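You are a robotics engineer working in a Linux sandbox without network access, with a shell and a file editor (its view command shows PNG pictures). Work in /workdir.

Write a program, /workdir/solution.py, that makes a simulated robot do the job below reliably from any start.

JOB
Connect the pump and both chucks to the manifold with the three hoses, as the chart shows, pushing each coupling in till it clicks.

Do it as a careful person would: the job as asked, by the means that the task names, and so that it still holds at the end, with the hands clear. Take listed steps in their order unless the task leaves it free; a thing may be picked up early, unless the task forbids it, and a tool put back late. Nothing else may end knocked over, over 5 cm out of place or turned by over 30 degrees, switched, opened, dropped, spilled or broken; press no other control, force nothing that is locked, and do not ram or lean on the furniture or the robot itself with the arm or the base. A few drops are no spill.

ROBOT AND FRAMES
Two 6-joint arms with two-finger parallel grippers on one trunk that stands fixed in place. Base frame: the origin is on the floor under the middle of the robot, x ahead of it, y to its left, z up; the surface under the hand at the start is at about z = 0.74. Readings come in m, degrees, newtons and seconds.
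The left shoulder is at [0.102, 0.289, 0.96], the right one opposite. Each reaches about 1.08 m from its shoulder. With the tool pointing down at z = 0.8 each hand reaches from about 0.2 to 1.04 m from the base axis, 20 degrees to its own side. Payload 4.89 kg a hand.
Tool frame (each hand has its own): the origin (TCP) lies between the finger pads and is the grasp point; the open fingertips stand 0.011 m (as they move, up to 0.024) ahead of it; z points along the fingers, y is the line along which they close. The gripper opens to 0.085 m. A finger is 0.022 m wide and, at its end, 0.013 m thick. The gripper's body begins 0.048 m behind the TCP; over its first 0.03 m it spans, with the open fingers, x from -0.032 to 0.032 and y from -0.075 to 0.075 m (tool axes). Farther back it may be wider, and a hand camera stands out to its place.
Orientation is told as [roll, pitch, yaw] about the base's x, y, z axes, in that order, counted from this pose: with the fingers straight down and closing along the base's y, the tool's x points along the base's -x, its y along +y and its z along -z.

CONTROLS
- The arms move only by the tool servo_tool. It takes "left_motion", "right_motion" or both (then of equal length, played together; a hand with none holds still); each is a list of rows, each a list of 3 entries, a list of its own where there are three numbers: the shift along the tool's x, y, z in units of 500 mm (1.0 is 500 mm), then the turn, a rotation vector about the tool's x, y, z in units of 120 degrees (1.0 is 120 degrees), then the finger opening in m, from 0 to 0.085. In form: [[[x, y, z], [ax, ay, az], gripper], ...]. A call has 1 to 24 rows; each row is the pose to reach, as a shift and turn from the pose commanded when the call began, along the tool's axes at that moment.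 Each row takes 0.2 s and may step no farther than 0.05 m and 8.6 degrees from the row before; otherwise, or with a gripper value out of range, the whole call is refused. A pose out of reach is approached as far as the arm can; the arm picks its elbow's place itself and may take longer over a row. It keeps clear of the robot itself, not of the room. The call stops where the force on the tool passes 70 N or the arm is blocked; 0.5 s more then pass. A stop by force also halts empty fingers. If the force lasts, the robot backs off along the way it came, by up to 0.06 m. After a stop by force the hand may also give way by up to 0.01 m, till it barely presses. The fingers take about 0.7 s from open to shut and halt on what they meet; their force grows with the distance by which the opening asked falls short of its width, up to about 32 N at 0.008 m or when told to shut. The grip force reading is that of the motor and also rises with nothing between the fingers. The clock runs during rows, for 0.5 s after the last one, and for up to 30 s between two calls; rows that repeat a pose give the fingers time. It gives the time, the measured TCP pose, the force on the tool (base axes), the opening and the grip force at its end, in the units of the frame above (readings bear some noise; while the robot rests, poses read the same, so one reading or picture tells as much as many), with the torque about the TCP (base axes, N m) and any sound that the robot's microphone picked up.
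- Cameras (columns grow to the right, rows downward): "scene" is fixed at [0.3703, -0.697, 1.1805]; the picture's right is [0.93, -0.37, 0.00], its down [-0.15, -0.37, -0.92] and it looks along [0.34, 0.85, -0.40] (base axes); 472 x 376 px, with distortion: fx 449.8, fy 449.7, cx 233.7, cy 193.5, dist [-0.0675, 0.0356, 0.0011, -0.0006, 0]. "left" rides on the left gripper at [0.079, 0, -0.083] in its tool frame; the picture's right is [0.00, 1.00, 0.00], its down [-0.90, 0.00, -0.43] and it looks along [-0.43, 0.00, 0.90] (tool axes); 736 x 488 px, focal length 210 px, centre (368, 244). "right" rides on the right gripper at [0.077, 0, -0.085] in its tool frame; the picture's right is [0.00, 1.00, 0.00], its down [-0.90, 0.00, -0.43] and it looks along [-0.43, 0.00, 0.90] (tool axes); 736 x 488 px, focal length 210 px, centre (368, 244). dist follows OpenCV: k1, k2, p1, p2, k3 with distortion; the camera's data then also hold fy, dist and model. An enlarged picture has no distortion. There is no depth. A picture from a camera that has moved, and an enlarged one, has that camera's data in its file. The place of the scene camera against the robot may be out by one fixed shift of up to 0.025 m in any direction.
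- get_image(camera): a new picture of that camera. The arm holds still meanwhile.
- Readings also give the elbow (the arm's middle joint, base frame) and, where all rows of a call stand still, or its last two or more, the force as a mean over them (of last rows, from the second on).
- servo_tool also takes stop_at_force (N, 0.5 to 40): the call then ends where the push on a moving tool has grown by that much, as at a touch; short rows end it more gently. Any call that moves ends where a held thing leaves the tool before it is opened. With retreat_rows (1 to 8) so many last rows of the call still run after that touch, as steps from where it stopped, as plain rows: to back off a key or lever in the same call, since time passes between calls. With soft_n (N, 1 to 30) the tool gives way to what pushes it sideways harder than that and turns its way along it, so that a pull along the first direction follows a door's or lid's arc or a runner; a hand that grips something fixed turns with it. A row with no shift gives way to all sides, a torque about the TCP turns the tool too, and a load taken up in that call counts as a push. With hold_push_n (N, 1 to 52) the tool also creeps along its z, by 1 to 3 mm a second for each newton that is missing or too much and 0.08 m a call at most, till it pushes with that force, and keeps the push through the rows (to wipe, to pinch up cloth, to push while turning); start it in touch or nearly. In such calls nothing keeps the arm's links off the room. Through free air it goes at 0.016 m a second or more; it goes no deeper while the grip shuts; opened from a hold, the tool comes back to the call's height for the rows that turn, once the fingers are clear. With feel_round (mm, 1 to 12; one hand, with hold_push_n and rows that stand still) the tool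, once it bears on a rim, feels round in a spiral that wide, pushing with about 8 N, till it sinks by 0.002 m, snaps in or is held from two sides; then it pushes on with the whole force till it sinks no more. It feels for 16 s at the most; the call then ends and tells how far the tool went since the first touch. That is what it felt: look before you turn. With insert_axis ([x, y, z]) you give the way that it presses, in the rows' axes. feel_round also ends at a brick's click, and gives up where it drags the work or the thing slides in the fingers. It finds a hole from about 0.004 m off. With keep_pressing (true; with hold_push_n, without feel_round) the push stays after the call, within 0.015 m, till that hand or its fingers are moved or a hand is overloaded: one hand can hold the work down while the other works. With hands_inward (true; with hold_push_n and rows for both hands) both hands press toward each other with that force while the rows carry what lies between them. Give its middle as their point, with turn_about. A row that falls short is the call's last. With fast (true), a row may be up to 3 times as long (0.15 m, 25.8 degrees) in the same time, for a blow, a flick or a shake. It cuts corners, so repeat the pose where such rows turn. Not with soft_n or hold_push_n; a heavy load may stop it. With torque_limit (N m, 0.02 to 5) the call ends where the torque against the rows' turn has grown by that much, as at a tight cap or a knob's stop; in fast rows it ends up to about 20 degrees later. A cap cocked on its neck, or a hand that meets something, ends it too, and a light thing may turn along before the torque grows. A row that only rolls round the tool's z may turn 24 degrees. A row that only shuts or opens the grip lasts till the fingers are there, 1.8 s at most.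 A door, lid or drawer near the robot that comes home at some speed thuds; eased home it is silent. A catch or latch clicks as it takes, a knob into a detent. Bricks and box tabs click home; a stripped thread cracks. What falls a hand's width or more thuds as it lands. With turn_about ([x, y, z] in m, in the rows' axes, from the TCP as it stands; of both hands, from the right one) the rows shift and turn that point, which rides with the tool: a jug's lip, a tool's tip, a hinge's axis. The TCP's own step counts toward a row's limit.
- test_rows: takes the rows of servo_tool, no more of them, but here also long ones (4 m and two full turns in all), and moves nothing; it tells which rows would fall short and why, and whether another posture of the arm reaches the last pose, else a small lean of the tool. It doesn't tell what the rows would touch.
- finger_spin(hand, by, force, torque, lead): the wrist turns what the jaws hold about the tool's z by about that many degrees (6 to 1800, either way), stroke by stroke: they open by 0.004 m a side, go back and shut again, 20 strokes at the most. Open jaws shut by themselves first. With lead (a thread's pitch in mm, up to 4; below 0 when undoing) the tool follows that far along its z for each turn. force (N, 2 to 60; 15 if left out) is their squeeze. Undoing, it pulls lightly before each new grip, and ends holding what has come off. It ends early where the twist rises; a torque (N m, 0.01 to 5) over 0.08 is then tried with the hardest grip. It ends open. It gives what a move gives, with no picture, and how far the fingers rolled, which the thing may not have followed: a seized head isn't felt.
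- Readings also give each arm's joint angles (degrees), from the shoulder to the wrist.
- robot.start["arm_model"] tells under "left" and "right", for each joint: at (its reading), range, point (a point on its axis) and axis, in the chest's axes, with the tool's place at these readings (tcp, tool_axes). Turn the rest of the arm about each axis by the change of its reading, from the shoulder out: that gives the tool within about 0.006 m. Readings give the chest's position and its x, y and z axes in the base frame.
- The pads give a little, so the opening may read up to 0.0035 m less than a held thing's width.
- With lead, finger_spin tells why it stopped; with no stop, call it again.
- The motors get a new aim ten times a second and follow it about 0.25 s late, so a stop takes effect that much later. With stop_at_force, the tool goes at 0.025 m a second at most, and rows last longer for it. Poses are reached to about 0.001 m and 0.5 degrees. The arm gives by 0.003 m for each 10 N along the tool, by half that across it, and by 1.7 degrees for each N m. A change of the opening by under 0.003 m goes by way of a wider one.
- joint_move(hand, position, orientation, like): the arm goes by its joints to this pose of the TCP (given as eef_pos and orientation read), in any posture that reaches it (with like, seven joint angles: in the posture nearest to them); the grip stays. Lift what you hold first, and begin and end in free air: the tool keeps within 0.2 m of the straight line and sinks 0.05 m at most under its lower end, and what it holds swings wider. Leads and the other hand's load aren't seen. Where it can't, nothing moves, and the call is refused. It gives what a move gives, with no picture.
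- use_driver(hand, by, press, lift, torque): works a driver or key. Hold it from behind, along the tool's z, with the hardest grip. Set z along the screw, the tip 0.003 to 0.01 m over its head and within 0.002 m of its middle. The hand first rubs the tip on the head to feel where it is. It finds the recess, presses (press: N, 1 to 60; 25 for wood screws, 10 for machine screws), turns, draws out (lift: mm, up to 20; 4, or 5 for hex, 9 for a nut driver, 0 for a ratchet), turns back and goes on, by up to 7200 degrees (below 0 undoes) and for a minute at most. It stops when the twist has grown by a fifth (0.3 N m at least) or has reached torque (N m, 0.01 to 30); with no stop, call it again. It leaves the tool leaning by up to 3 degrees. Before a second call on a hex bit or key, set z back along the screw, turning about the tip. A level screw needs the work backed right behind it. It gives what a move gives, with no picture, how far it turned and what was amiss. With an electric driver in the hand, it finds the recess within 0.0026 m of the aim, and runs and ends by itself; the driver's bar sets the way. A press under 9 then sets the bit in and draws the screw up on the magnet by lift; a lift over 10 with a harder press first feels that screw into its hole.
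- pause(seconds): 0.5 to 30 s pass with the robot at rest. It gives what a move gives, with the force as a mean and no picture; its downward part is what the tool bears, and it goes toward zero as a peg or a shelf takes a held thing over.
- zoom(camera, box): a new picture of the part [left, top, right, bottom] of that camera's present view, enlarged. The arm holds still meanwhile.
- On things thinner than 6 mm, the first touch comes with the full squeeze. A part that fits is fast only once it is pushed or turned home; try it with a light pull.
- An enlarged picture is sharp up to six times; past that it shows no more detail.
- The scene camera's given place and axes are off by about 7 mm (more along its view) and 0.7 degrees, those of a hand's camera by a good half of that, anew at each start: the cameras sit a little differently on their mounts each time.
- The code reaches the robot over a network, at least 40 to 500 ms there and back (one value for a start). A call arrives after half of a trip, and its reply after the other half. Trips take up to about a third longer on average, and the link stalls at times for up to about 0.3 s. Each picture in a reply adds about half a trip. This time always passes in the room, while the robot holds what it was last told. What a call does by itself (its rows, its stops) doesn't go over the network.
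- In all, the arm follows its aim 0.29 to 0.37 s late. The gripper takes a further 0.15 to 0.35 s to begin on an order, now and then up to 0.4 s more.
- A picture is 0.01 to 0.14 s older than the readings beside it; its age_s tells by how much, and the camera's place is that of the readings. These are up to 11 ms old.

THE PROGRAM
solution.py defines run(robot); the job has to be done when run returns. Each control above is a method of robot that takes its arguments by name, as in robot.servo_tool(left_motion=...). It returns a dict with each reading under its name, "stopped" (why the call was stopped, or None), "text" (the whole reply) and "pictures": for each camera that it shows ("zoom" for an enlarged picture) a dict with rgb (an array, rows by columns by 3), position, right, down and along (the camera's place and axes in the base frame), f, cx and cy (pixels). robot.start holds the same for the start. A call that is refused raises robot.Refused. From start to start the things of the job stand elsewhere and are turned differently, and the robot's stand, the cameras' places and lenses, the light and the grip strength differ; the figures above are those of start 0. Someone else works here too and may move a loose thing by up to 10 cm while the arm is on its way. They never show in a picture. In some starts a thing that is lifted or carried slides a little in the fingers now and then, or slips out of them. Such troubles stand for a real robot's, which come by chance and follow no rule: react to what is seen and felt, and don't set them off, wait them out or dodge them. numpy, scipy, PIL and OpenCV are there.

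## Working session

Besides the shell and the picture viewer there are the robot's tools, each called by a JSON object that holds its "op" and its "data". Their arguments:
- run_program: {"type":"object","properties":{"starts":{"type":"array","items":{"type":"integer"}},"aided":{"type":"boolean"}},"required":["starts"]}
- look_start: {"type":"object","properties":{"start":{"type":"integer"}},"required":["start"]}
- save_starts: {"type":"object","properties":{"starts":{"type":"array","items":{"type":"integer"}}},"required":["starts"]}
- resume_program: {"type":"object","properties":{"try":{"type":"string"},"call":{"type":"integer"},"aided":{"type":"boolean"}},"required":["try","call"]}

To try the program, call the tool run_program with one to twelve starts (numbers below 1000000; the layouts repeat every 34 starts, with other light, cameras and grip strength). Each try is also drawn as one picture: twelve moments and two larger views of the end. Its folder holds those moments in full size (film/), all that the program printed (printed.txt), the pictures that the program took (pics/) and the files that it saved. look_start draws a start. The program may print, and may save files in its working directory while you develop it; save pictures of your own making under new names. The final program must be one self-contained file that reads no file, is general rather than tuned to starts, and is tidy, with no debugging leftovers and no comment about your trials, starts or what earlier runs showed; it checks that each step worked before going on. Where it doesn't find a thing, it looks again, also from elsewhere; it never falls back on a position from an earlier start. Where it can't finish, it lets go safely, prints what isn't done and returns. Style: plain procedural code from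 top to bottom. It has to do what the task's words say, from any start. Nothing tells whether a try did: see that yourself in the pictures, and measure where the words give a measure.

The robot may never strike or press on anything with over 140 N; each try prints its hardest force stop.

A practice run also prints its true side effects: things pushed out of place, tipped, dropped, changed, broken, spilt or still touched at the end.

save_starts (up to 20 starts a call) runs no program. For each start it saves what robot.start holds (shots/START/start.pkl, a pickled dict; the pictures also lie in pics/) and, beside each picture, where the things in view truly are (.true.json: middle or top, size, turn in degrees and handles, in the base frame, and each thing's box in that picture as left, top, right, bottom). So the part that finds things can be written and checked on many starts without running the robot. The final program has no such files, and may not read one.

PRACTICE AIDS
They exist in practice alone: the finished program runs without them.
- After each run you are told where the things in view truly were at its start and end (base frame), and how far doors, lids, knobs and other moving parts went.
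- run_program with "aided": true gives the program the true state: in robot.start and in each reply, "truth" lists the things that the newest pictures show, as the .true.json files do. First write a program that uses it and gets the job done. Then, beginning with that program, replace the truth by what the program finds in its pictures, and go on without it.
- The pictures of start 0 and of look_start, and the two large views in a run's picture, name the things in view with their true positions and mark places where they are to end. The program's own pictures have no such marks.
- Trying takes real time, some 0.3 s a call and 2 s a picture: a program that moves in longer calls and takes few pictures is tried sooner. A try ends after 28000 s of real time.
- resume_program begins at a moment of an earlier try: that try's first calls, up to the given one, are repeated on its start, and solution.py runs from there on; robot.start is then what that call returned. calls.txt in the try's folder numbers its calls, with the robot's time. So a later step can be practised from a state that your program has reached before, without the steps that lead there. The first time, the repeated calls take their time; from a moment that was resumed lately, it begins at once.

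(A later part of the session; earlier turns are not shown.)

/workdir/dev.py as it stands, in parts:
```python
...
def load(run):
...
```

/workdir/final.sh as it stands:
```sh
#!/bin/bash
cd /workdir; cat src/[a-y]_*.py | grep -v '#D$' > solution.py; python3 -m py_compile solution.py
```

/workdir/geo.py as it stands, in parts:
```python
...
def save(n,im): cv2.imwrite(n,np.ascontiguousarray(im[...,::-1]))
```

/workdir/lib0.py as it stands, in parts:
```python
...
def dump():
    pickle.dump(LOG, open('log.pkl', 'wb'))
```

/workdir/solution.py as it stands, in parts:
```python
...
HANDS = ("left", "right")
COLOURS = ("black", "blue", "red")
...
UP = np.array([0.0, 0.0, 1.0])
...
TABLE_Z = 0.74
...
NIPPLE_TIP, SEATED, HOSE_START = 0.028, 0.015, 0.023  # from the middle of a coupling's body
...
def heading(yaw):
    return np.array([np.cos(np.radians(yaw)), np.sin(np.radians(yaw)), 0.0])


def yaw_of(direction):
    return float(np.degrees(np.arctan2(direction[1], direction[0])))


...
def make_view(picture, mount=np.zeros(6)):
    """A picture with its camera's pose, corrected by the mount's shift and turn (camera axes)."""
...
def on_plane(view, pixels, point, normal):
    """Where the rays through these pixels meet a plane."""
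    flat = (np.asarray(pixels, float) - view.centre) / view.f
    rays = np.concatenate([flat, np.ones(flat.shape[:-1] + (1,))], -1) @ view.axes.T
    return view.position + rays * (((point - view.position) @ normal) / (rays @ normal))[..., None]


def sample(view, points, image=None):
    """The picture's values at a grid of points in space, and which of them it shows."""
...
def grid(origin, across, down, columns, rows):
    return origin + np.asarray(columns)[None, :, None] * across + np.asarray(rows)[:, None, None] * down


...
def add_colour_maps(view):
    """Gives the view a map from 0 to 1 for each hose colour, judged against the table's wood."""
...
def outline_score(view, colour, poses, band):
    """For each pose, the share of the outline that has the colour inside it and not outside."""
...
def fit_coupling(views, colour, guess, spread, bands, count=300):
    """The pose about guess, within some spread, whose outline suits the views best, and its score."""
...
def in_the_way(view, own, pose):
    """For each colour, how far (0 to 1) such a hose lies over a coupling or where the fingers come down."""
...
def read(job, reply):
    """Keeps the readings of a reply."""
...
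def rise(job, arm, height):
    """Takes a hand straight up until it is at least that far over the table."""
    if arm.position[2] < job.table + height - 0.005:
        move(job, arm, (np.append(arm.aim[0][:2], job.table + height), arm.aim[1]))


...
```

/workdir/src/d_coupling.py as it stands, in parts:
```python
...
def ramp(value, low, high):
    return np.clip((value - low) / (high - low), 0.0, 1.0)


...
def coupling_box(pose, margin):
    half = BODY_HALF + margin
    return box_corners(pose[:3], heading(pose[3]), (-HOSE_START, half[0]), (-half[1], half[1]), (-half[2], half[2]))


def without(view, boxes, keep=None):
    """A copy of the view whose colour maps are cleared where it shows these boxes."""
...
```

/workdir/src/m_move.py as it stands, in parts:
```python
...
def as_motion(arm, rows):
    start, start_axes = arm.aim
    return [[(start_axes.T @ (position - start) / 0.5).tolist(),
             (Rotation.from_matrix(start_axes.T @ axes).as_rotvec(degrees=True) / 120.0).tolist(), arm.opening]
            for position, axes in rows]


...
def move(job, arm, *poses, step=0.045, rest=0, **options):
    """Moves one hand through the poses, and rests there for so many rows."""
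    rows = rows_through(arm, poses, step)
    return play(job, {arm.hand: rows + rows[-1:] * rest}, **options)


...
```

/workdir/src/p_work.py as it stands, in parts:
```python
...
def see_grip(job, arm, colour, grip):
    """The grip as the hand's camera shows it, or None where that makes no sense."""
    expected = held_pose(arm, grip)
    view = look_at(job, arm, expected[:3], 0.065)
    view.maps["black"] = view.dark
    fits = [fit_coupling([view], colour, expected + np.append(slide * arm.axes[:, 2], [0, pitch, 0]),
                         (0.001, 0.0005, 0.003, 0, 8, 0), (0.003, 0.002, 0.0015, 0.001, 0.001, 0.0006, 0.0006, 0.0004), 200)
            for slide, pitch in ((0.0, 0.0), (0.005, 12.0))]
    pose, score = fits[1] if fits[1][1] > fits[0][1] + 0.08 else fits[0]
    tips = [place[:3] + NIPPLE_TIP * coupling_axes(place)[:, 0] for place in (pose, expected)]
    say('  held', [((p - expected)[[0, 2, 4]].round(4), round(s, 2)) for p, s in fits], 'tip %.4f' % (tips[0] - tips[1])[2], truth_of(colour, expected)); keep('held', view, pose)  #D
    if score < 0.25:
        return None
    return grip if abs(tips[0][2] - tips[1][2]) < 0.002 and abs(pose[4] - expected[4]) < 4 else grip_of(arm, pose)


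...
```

View /workdir/v/final_extra.png

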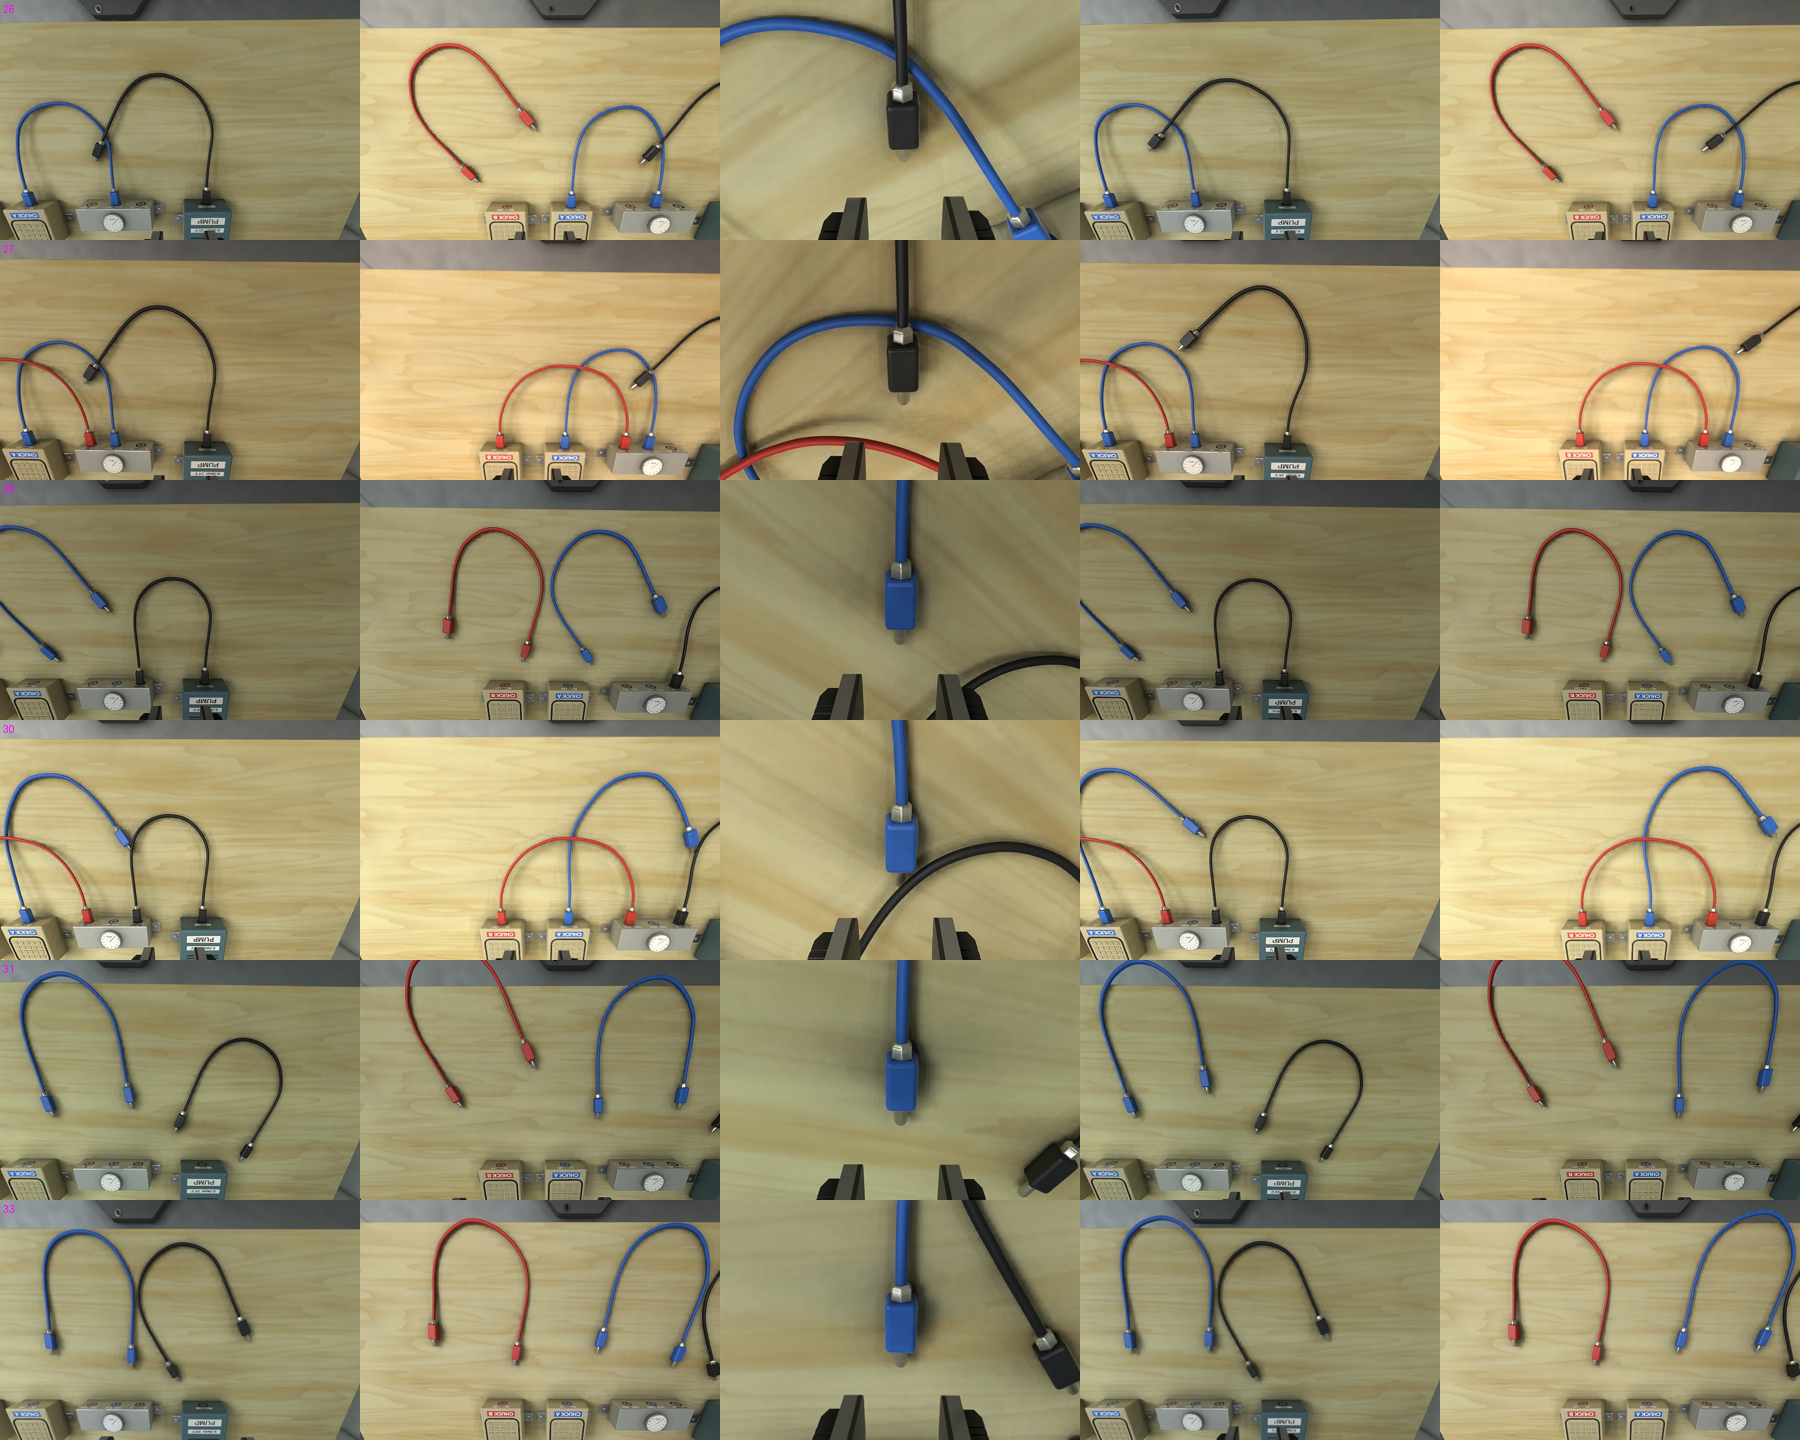

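```bash
cd /workdir && cat runs/021_start31/pics/$(ls runs/021_start31/pics | grep json | sed -n 16p); echo; grep -n "in_the_way" -r src | head; grep -n "def in_the_way" -A22 src/*.py | cut -c1-170; ls src; cat build.sh; cat devrun.py | head -60
```

```text
{"position": [0.6227, 0.1479, 0.9149], "right": [-0.1189, 0.9929, 0.0005], "down": [0.8081, 0.0965, 0.581], "along": [0.5769, 0.0696, -0.8138], "f": 717.2, "cx": 371.4, "cy": 324.1, "age_s": 0.037}
src/o_plan.py:90:        end.hindered = in_the_way(nearest_view(job.tables, end.pose[:3]), end.port.colour, end.pose)
src/p_work.py:52:        say('  hover', pose[[0, 1, 3]], '%.2f' % score, (pose - end.pose)[[0, 1, 3]], {k: round(v, 1) for k, v in in_the_way(table, colour, pose).items() if v}, truth_of(colour, pose)); keep('hover', view, pose)  #D
src/p_work.py:55:        shift, end.pose, end.hindered = pose - end.pose, pose, in_the_way(table, colour, pose)
src/d_coupling.py:182:def in_the_way(view, own, pose):
src/d_coupling.py:182:def in_the_way(view, own, pose):
src/d_coupling.py-183-    """For each colour, how far (0 to 1) such a hose lies over a coupling or where the fingers come down."""
src/d_coupling.py-184-    ways = heading(pose[3] + 90), heading(pose[3])
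src/d_coupling.py-185-    beside = grid(pose[:3] - 0.003 * UP, *ways, np.r_[-0.029:-0.0105:0.001, 0.011:0.0295:0.001], np.r_[-0.014:0.0145:0.001])
src/d_coupling.py-186-    over = grid(pose[:3] + 0.006 * UP, *ways, np.r_[-0.008:0.0085:0.001], np.r_[-0.013:NIPPLE_TIP:0.001])
src/d_coupling.py-187-    around = without(view, [coupling_box(pose, 0.002)]).maps
src/d_coupling.py-188-    strict = {**view.maps, "black": view.dark * view.maps["table"]}
src/d_coupling.py-189-    shares = {}
src/d_coupling.py-190-    for colour in COLOURS:
src/d_coupling.py-191-        area = (sample(view, beside, around[colour])[0] > 0.6).sum()
src/d_coupling.py-192-        if colour != own:
src/d_coupling.py-193-            area += (sample(view, over, strict[colour])[0] > 0.6).sum()
src/d_coupling.py-194-        shares[colour] = float(ramp(area, 10, 50))
src/d_coupling.py-195-    return shares
a_head.py
b_cam.py
c_ports.py
d_coupling.py
m_move.py
n_survey.py
o_plan.py
p_work.py
y_run.py
#!/bin/bash
cd /workdir; cat src/[a-y]_*.py "$@" > solution.py; python3 -m py_compile solution.py

import pickle, traceback, time
LOG=[]; STATE={'truth':None,'clock':0}
OUT=open('out.txt','w')
np.set_printoptions(precision=4,suppress=True,linewidth=250)
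def say(*a):
    OUT.write(' '.join(str(x) for x in a).replace('array','')+'\n'); OUT.flush()
def clock(): return 't=%s call=%s'%(STATE['clock'],STATE.get('n'))
def keep(name,view,pose=None):
    LOG.append((name,dict(view.picture,rgb=cv2.imencode('.jpg',view.rgb,[cv2.IMWRITE_JPEG_QUALITY,97,cv2.IMWRITE_JPEG_SAMPLING_FACTOR,cv2.IMWRITE_JPEG_SAMPLING_FACTOR_444])[1]),dict(fingers=view.fingers,position=view.position,axes=view.axes,pose=pose,truth=STATE['truth'],clock=STATE['clock'],job=jobstate())))
def jobstate():
    j=STATE.get('job')
    return pickle.dumps({k:v for k,v in vars(j).items() if k not in ('robot','arms','views','tables')}) if j else None
def truth_of(colour,pose):
    T=[t for t in STATE['truth'] or [] if t['name']==colour+' coupling']
    if not T: return ''
    t=min(T,key=lambda t:np.linalg.norm(np.array(t['centre'])-pose[:3]))
    y,p=t['yaw']+90,t['tilt']-90
    d=np.r_[np.array(t['centre'])-0.0065*coupling_axes(np.array([0,0,0,y,p,0.]))[:,0],y,p,0]-pose
    d[:3]*=1000; d[3]=wrap(d[3])
    return 'TRUE'+str(d.round(1))
class Spy:
    def __init__(s,robot): s._r=robot; s.start=robot.start; s.Refused=robot.Refused
    def __getattr__(s,name):
        def call(**k):
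            r=getattr(s._r,name)(**k)
            STATE['n']=STATE.get('n',0)+1
            if 'clock' in r: STATE['clock']=r['clock']
            if name=='zoom' and 'truth' in r: STATE['truth']=r['truth']
            if r.get('stopped') and 'stop_at_force' not in k and 'hold_push_n' not in k: say('  !!STOP',clock(),r['stopped'])
            if r.get('heard') and 'stop_at_force' not in k and 'hold_push_n' not in k: say('  !!HEARD',clock(),r['heard'])
            return r
        return call
_run,_begin=run,begin
def begin(robot):
    STATE['job']=_begin(robot); return STATE['job']
def run(robot):
    try: _run(Spy(robot))
    except Exception: say(traceback.format_exc()); print('CRASH')
    say('END',clock())
    pickle.dump(LOG,open('log.pkl','wb'))
```

```bash
cd /workdir && cat > fin3.py <<'E'
import glob,json,sys,numpy as np,cv2,pickle
from PIL import Image
import importlib.util
spec=importlib.util.spec_from_file_location('s',sys.argv[1]); s=importlib.util.module_from_spec(spec); spec.loader.exec_module(s)
from multiprocessing import Pool
dirs=sorted(glob.glob('runs/021_start*')+glob.glob('runs/022_start*'),key=lambda d:int(d.split('start')[1]))
items=[]
for d in dirs:
    kinds=[l.split()[3] for l in open(d+'/calls.txt')]
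    zi=[i for i,k in enumerate(kinds) if k=='zoom']
    P=dict(zip(zi,sorted(glob.glob(d+'/pics/*_zoom.png'))))
    scans=[i for i in range(1,len(kinds)) if kinds[i]=='zoom' and kinds[i-1]=='zoom']
    for a in scans[:-1]:
        items.append(P[min(i for i in zi if i>a)])
def work(p):
    j=json.load(open(p[:-4]+'.json')); j['rgb']=np.array(Image.open(p).convert('RGB'))
    v=s.add_colour_maps(s.make_view(j))
    h,w=v.rgb.shape[:2]
    c=s.on_plane(v,[w/2,h/2],0.7485*s.UP,s.UP); yaw=s.yaw_of(j['right'])-90
    best=max([(s.fit_coupling([v],col,np.r_[c,yaw,0,0],(0.004,0.004,0,8,0,0),(0.003,0.002,0.0015,0.001))+(col,)) for col in s.COLOURS],key=lambda x:x[1])
    return p,best
if __name__=='__main__':
    R=Pool(8).map(work,items)
    pickle.dump(R,open('fin3.pkl','wb'))
    for p,(pose,score,col) in R:
        j=json.load(open(p[:-4]+'.json')); j['rgb']=np.array(Image.open(p).convert('RGB'))
        v=s.add_colour_maps(s.make_view(j)); v.maps['table']=np.ones(v.rgb.shape[:2],np.float32)
        H=s.in_the_way(v,col,pose)
        if max(H.values())>0: print(p,col,'%.2f'%score,H)
    print(len(R))
E
python3 fin3.py solution.py
```

```text
runs/021_start21/pics/097_zoom.png blue 0.93 {'black': 0.25, 'blue': 0.0, 'red': 0.0}
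runs/021_start24/pics/037_zoom.png blue 0.84 {'black': 0.225, 'blue': 0.0, 'red': 0.0}
runs/021_start25/pics/038_zoom.png blue 0.92 {'black': 0.175, 'blue': 0.0, 'red': 0.0}
runs/021_start26/pics/123_zoom.png black 0.82 {'black': 0.0, 'blue': 1.0, 'red': 0.0}
runs/021_start27/pics/167_zoom.png black 0.85 {'black': 0.0, 'blue': 0.35, 'red': 0.0}
runs/021_start30/pics/171_zoom.png blue 0.95 {'black': 1.0, 'blue': 0.0, 'red': 0.0}
runs/021_start31/pics/038_zoom.png blue 0.96 {'black': 1.0, 'blue': 0.0, 'red': 0.0}
runs/022_start33/pics/036_zoom.png blue 0.91 {'black': 0.45, 'blue': 0.0, 'red': 0.0}
90
```

```bash
cd /workdir && cat > fin4.py <<'E'
import glob,json,sys,numpy as np,cv2,pickle
from PIL import Image
import solution as s
R=dict(pickle.load(open('fin3.pkl','rb')))
rows=[]
for p in ['runs/021_start31/pics/038_zoom.png','runs/022_start33/pics/036_zoom.png','runs/021_start21/pics/097_zoom.png','runs/021_start30/pics/171_zoom.png']:
    j=json.load(open(p[:-4]+'.json')); j['rgb']=np.array(Image.open(p).convert('RGB'))
    v=s.add_colour_maps(s.make_view(j)); pose=R[p][0]
    g=s.grid(pose[:3]-0.003*s.UP,s.heading(pose[3]+90),s.heading(pose[3]),np.arange(-0.04,0.04,0.00025),np.arange(-0.04,0.04,0.00025))
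    a=s.sample(v,g)[0]; b=s.sample(v,g,v.maps['black'])[0]; c=s.sample(v,g,v.dark)[0]
    rows.append(np.hstack([a,np.dstack([b*255,(b>0.6)*255,b*255]),np.dstack([c*255,(c>0.6)*255,c*255])]))
Image.fromarray(np.vstack(rows).astype(np.uint8)).save('v/shadow.png')
E
python3 fin4.py
```

```text
(no output)
```

View /workdir/v/shadow.png

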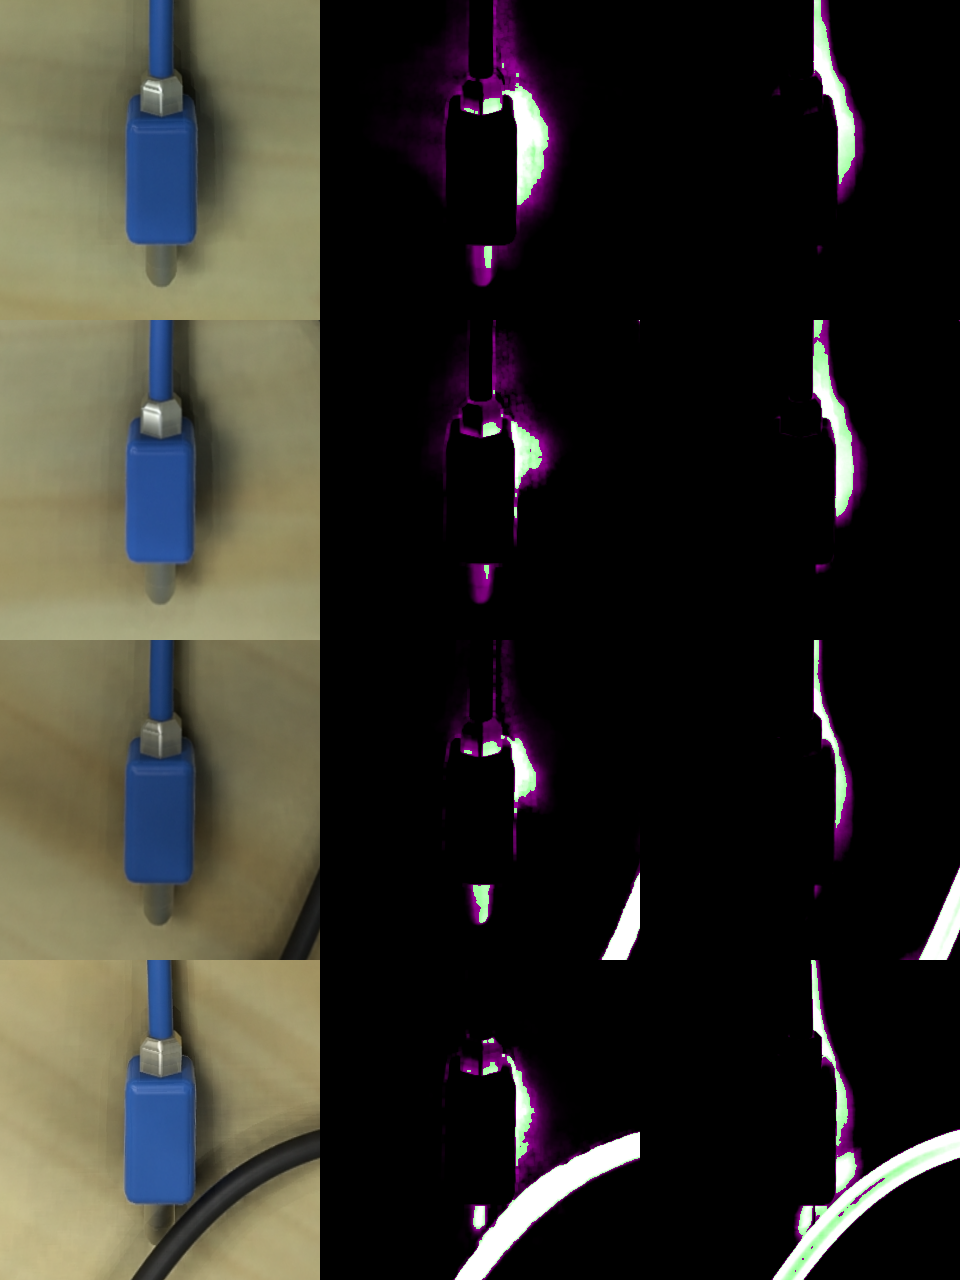

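```bash
cd /workdir && cp solution.py v/solution_v1.py && cp -r src v/src_v1 && python3 - <<'E'
p='src/d_coupling.py'; t=open(p).read()
old=t[t.index('def in_the_way'):t.index('    return shares')]
new='''def in_the_way(view, own, pose):
    """For each colour, how far (0 to 1) such a hose lies over a coupling or where the fingers come down."""
    ways = heading(pose[3] + 90), heading(pose[3])
    across, along = np.r_[-0.029:-0.0105:0.001, 0.011:0.0295:0.001], np.r_[-0.03:0.0305:0.001]
    beside = grid(pose[:3] - 0.003 * UP, *ways, across, along)
    past_shadow = (np.abs(across) > 0.021) | (np.abs(along)[:, None] > 0.027)
    over = grid(pose[:3] + 0.006 * UP, *ways, np.r_[-0.008:0.0085:0.001], np.r_[-0.013:NIPPLE_TIP:0.001])
    around = without(view, [coupling_box(pose, 0.002)]).maps
    strict = {**view.maps, "black": view.dark * view.maps["table"]}
    shares = {}
    for colour in COLOURS:
        patches = sample(view, beside, around[colour])[0] > 0.6
        area = ndimage.binary_propagation(patches & past_shadow, mask=patches)[np.abs(along) < 0.0145].sum()
        if colour != own:
            area += (sample(view, over, strict[colour])[0] > 0.6).sum()
        shares[colour] = float(ramp(area, 10, 50))
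'''
open(p,'w').write(t.replace(old,new))
E
grep -n "def take_from_table" -A26 src/p_work.py; ./final.sh; python3 fin3.py solution.py; ls runs/*/log.pkl | wc -l; grep -n "keep(" src/*.py | cut -c1-90
```

```text
252:def take_from_table(job, arm, end):
253-    """Grips a lying coupling; one that is hard to get at is drawn free for the next go instead."""
254-    port = end.port
255-    port.misses += 1
256-    easy = easy_to_grip(job, end) and port.misses % 3 != 0
257-    if easy:
258-        reach_over(job, arm, holding_pose(USUAL_GRIP, end.pose, 0.11))
259-        if not look_at_end(job, arm, end):
260-            return None
261-        easy = easy_to_grip(job, end)
262-    if not easy or max(end.hindered.values()) > 0.5:
263-        rise(job, arm, 0.12)
264-        if draw_out(job, port.colour, end.pose, follow_hose(job, port.colour, end.pose)) or not easy:
265-            return None
266-    return pick_up(job, arm, end.pose)
267-
268-
269-def take_at_port(job, arm, port):
270-    """Grips a coupling that hangs in its port without having latched."""
271-    reach_over(job, arm, holding_pose(USUAL_GRIP, port.plug, 0.11))
272-    look_at_port(job, arm, port)
273-    return None if port.plug is None else pick_up(job, arm, port.plug)
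274-
275-
276-def connect(job, end):
277-    """One go at bringing a coupling into its port; the hand is empty afterwards."""
278-    port, lying = end.port, end.port.plug is None
runs/021_start26/pics/123_zoom.png black 0.82 {'black': 0.0, 'blue': 1.0, 'red': 0.0}
runs/021_start27/pics/167_zoom.png black 0.85 {'black': 0.0, 'blue': 0.35, 'red': 0.0}
runs/021_start30/pics/171_zoom.png blue 0.95 {'black': 1.0, 'blue': 0.0, 'red': 0.0}
90
82
src/o_plan.py:26:    for view in job.views: keep('scan', view)  #D
src/p_work.py:38:    keep('port', view, port.plug)  #D
src/p_work.py:52:        say('  hover', pose[[0, 1, 3]], '%.2f' % score, (pose - end.pose)
src/p_work.py:116:    say('  held', [((p - expected)[[0, 2, 4]].round(4), round(s, 2)) for
```

```bash
cd /workdir && python3 - <<'E'
p='src/p_work.py'; t=open(p).read()
t=t.replace('''    if not easy or max(end.hindered.values()) > 0.5:
        rise(job, arm, 0.12)''','''    if not easy or (max(end.hindered.values()) > 0.5 and port.misses < 4):
        rise(job, arm, 0.12)''')
open(p,'w').write(t)
E
./final.sh; cat > fin5.py <<'E'
import glob,json,sys,numpy as np,cv2,pickle,importlib.util
from types import SimpleNamespace
from PIL import Image, ImageDraw
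from multiprocessing import Pool
def load(n,p):
    spec=importlib.util.spec_from_file_location(n,p); m=importlib.util.module_from_spec(spec); spec.loader.exec_module(m); return m
o=load('o','v/solution_v1.py'); s=load('s','solution.py')
def work(f):
    out=[]
    try: L=pickle.load(open(f,'rb'))
    except Exception as e: return out
    for it in L:
        if it[0]!='hover' or len(it)<3 or not isinstance(it[2],dict) or it[2].get('pose') is None: continue
        name,pic,x=it
        rgb=pic['rgb'] if pic['rgb'].ndim==3 else cv2.imdecode(pic['rgb'],1)
        v=s.make_view(dict(pic,rgb=rgb)); v.position,v.axes=x['position'],x['axes']; s.add_colour_maps(v)
        v.maps['table']=np.ones(rgb.shape[:2],np.float32); pose=x['pose']
        sc=[s.outline_score(v,c,pose[None],0.001)[0] for c in s.COLOURS]; col=s.COLOURS[int(np.argmax(sc))]
        a,b=o.in_the_way(v,col,pose),s.in_the_way(v,col,pose)
        g=s.grid(pose[:3],s.heading(pose[3]+90),s.heading(pose[3]),np.arange(-0.045,0.045,0.0005),np.arange(-0.045,0.045,0.0005))
        out.append((f,x['clock'],max(a.values()),max(b.values()),s.sample(v,g)[0].astype(np.uint8)))
    return out
if __name__=='__main__':
    R=sum(Pool(8).map(work,sorted(glob.glob('runs/*/log.pkl'))),[])
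    print(len(R),'old>0.5',sum(r[2]>0.5 for r in R),'new>0.5',sum(r[3]>0.5 for r in R))
    D=[r for r in R if max(r[2],r[3])>0.15]
    S=Image.new('RGB',(180*8,180*((len(D)+7)//8)))
    for i,r in enumerate(sorted(D,key=lambda r:r[3]-r[2])):
        S.paste(Image.fromarray(r[4]),(180*(i%8),180*(i//8))); ImageDraw.Draw(S).text((180*(i%8)+2,180*(i//8)+2),'%s %.2f>%.2f'%(r[0][5:-8],r[2],r[3]),fill=(255,255,255))
    S.save('v/hinder.png'); print(len(D))
E
python3 fin5.py
```

```text
442 old>0.5 29 new>0.5 25
33
```

View /workdir/v/hinder.png

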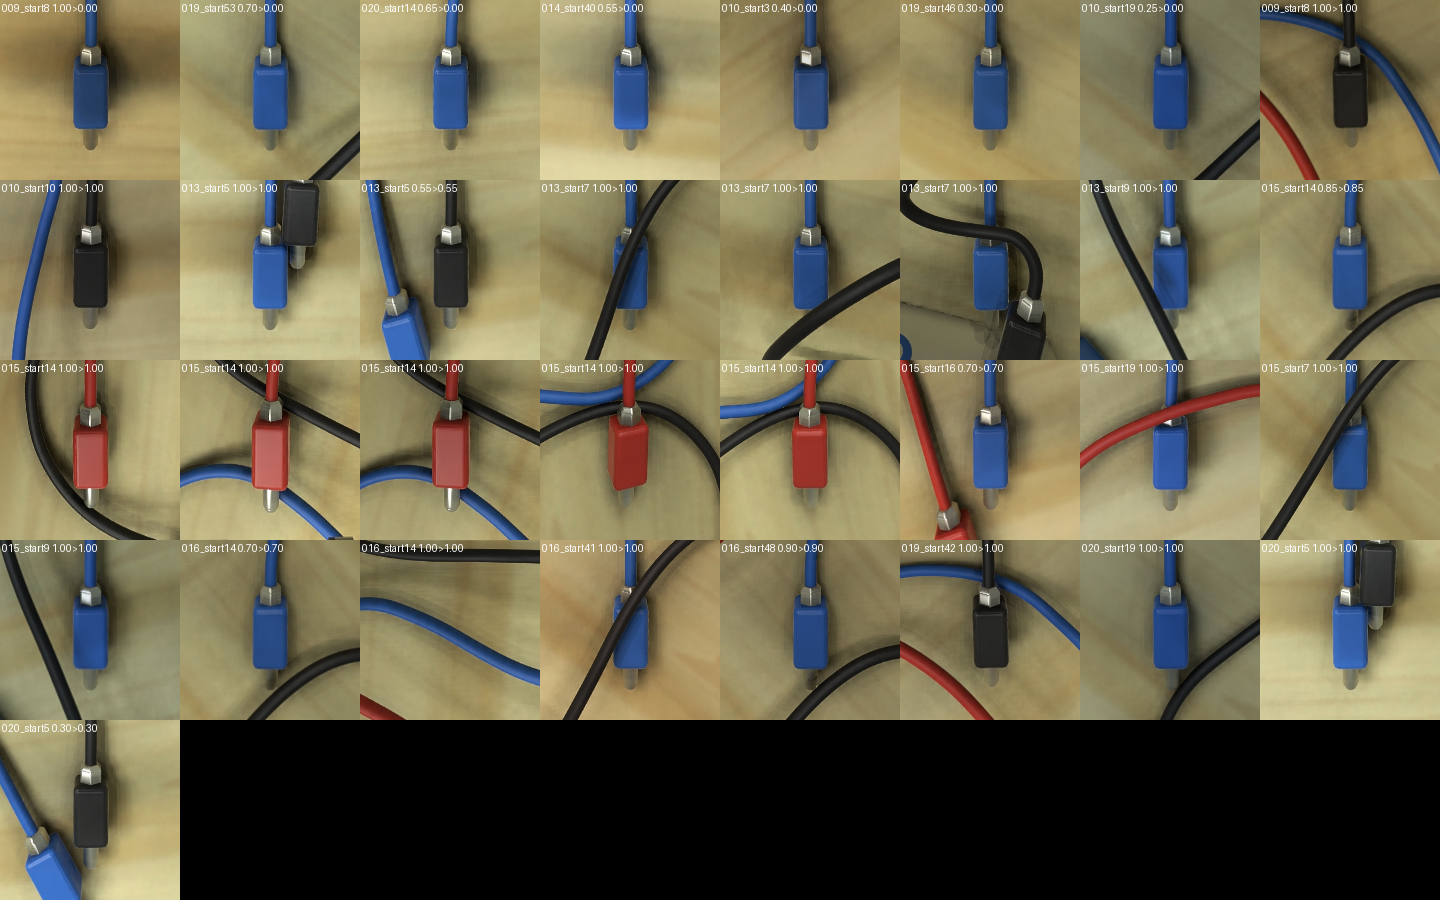

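```bash
cd /workdir && awk 'length>120{print FILENAME":"FNR": "$0}' src/[a-y]_*.py | grep -v '#D$'
```

```text
src/m_move.py:36:     return len(list(itertools.takewhile(lambda row: max(map(np.linalg.norm, row[:2])) < 0.9, as_motion(arm, rows[:24]))))
src/m_move.py:122:     job = SimpleNamespace(robot=robot, table=TABLE_Z, ports=[], arms={hand: SimpleNamespace(hand=hand) for hand in HANDS})
src/o_plan.py:82:     ends = [SimpleNamespace(pose=port.plug, port=port) for port in job.ports if port.plug is not None and not port.latched]
src/o_plan.py:173:     cost = np.hypot(np.where(ahead > 0, 2 * sideways, 1.0) * ahead, sideways * aside) + 12.0 * np.maximum(0.0, 0.052 - room)
src/p_work.py:112:                          (0.001, 0.0005, 0.003, 0, 8, 0), (0.003, 0.002, 0.0015, 0.001, 0.001, 0.0006, 0.0006, 0.0004), 200)
src/p_work.py:142:         reply = move(job, arm, arm.aim, rest=3, hold_push_n=26, feel_round=4, insert_axis=(axes.T @ job.inward).tolist())
```

```bash
cd /workdir && python3 - <<'E'
def sub(p,a,b):
    t=open(p).read(); assert t.count(a)==1,(p,a); open(p,'w').write(t.replace(a,b))
sub('src/m_move.py','''    return len(list(itertools.takewhile(lambda row: max(map(np.linalg.norm, row[:2])) < 0.9, as_motion(arm, rows[:24]))))
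''','''    motion = as_motion(arm, rows[:24])
    return len(list(itertools.takewhile(lambda row: max(map(np.linalg.norm, row[:2])) < 0.9, motion)))
''')
sub('src/m_move.py','''    job = SimpleNamespace(robot=robot, table=TABLE_Z, ports=[], arms={hand: SimpleNamespace(hand=hand) for hand in HANDS})
''','''    arms = {hand: SimpleNamespace(hand=hand) for hand in HANDS}
    job = SimpleNamespace(robot=robot, table=TABLE_Z, ports=[], arms=arms)
''')
sub('src/o_plan.py','''    ends = [SimpleNamespace(pose=port.plug, port=port) for port in job.ports if port.plug is not None and not port.latched]
''','''    ends = [SimpleNamespace(pose=port.plug, port=port)
            for port in job.ports if port.plug is not None and not port.latched]
''')
sub('src/o_plan.py','''sideways * aside) + 12.0 * np.maximum(0.0, 0.052 - room)
    cost += 5.0 *''','''sideways * aside)
    cost += 12.0 * np.maximum(0.0, 0.052 - room) + 5.0 *''')
sub('src/p_work.py','''(0.001, 0.0005, 0.003, 0, 8, 0), (0.003, 0.002, 0.0015, 0.001, 0.001, 0.0006, 0.0006, 0.0004), 200)''','''(0.001, 0.0005, 0.003, 0, 8, 0), bands, 200)''')
sub('src/p_work.py','''    fits = [fit_coupling([view], colour, expected +''','''    bands = (0.003, 0.002, 0.0015, 0.001, 0.001, 0.0006, 0.0006, 0.0004)
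    fits = [fit_coupling([view], colour, expected +''')
sub('src/p_work.py','''        reply = move(job, arm, arm.aim, rest=3, hold_push_n=26, feel_round=4, insert_axis=(axes.T @ job.inward).tolist())
''','''        inward = (axes.T @ job.inward).tolist()
        reply = move(job, arm, arm.aim, rest=3, hold_push_n=26, feel_round=4, insert_axis=inward)
''')
E
./final.sh; awk 'length>120' solution.py; diff v/solution_v1.py solution.py; ./build.sh devrun.py
```

```text
398c398,400
<     beside = grid(pose[:3] - 0.003 * UP, *ways, np.r_[-0.029:-0.0105:0.001, 0.011:0.0295:0.001], np.r_[-0.014:0.0145:0.001])
---
>     across, along = np.r_[-0.029:-0.0105:0.001, 0.011:0.0295:0.001], np.r_[-0.03:0.0305:0.001]
>     beside = grid(pose[:3] - 0.003 * UP, *ways, across, along)
>     past_shadow = (np.abs(across) > 0.021) | (np.abs(along)[:, None] > 0.027)
404c406,407
<         area = (sample(view, beside, around[colour])[0] > 0.6).sum()
---
>         patches = sample(view, beside, around[colour])[0] > 0.6
>         area = ndimage.binary_propagation(patches & past_shadow, mask=patches)[np.abs(along) < 0.0145].sum()
444c447,448
<     return len(list(itertools.takewhile(lambda row: max(map(np.linalg.norm, row[:2])) < 0.9, as_motion(arm, rows[:24]))))
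---
>     motion = as_motion(arm, rows[:24])
>     return len(list(itertools.takewhile(lambda row: max(map(np.linalg.norm, row[:2])) < 0.9, motion)))
529c533,534
<     job = SimpleNamespace(robot=robot, table=TABLE_Z, ports=[], arms={hand: SimpleNamespace(hand=hand) for hand in HANDS})
---
>     arms = {hand: SimpleNamespace(hand=hand) for hand in HANDS}
>     job = SimpleNamespace(robot=robot, table=TABLE_Z, ports=[], arms=arms)
663c668,669
<     ends = [SimpleNamespace(pose=port.plug, port=port) for port in job.ports if port.plug is not None and not port.latched]
---
>     ends = [SimpleNamespace(pose=port.plug, port=port)
>             for port in job.ports if port.plug is not None and not port.latched]
753,754c759,760
<     cost = np.hypot(np.where(ahead > 0, 2 * sideways, 1.0) * ahead, sideways * aside) + 12.0 * np.maximum(0.0, 0.052 - room)
<     cost += 5.0 * np.maximum(0.0, (spots - job.row) @ job.inward + 0.065)
---
>     cost = np.hypot(np.where(ahead > 0, 2 * sideways, 1.0) * ahead, sideways * aside)
>     cost += 12.0 * np.maximum(0.0, 0.052 - room) + 5.0 * np.maximum(0.0, (spots - job.row) @ job.inward + 0.065)
859a866
>     bands = (0.003, 0.002, 0.0015, 0.001, 0.001, 0.0006, 0.0006, 0.0004)
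861c868
<                          (0.001, 0.0005, 0.003, 0, 8, 0), (0.003, 0.002, 0.0015, 0.001, 0.001, 0.0006, 0.0006, 0.0004), 200)
---
>                          (0.001, 0.0005, 0.003, 0, 8, 0), bands, 200)
889c896,897
<         reply = move(job, arm, arm.aim, rest=3, hold_push_n=26, feel_round=4, insert_axis=(axes.T @ job.inward).tolist())
---
>         inward = (axes.T @ job.inward).tolist()
>         reply = move(job, arm, arm.aim, rest=3, hold_push_n=26, feel_round=4, insert_axis=inward)
1000c1008
<     if not easy or max(end.hindered.values()) > 0.5:
---
>     if not easy or (max(end.hindered.values()) > 0.5 and port.misses < 4):
```

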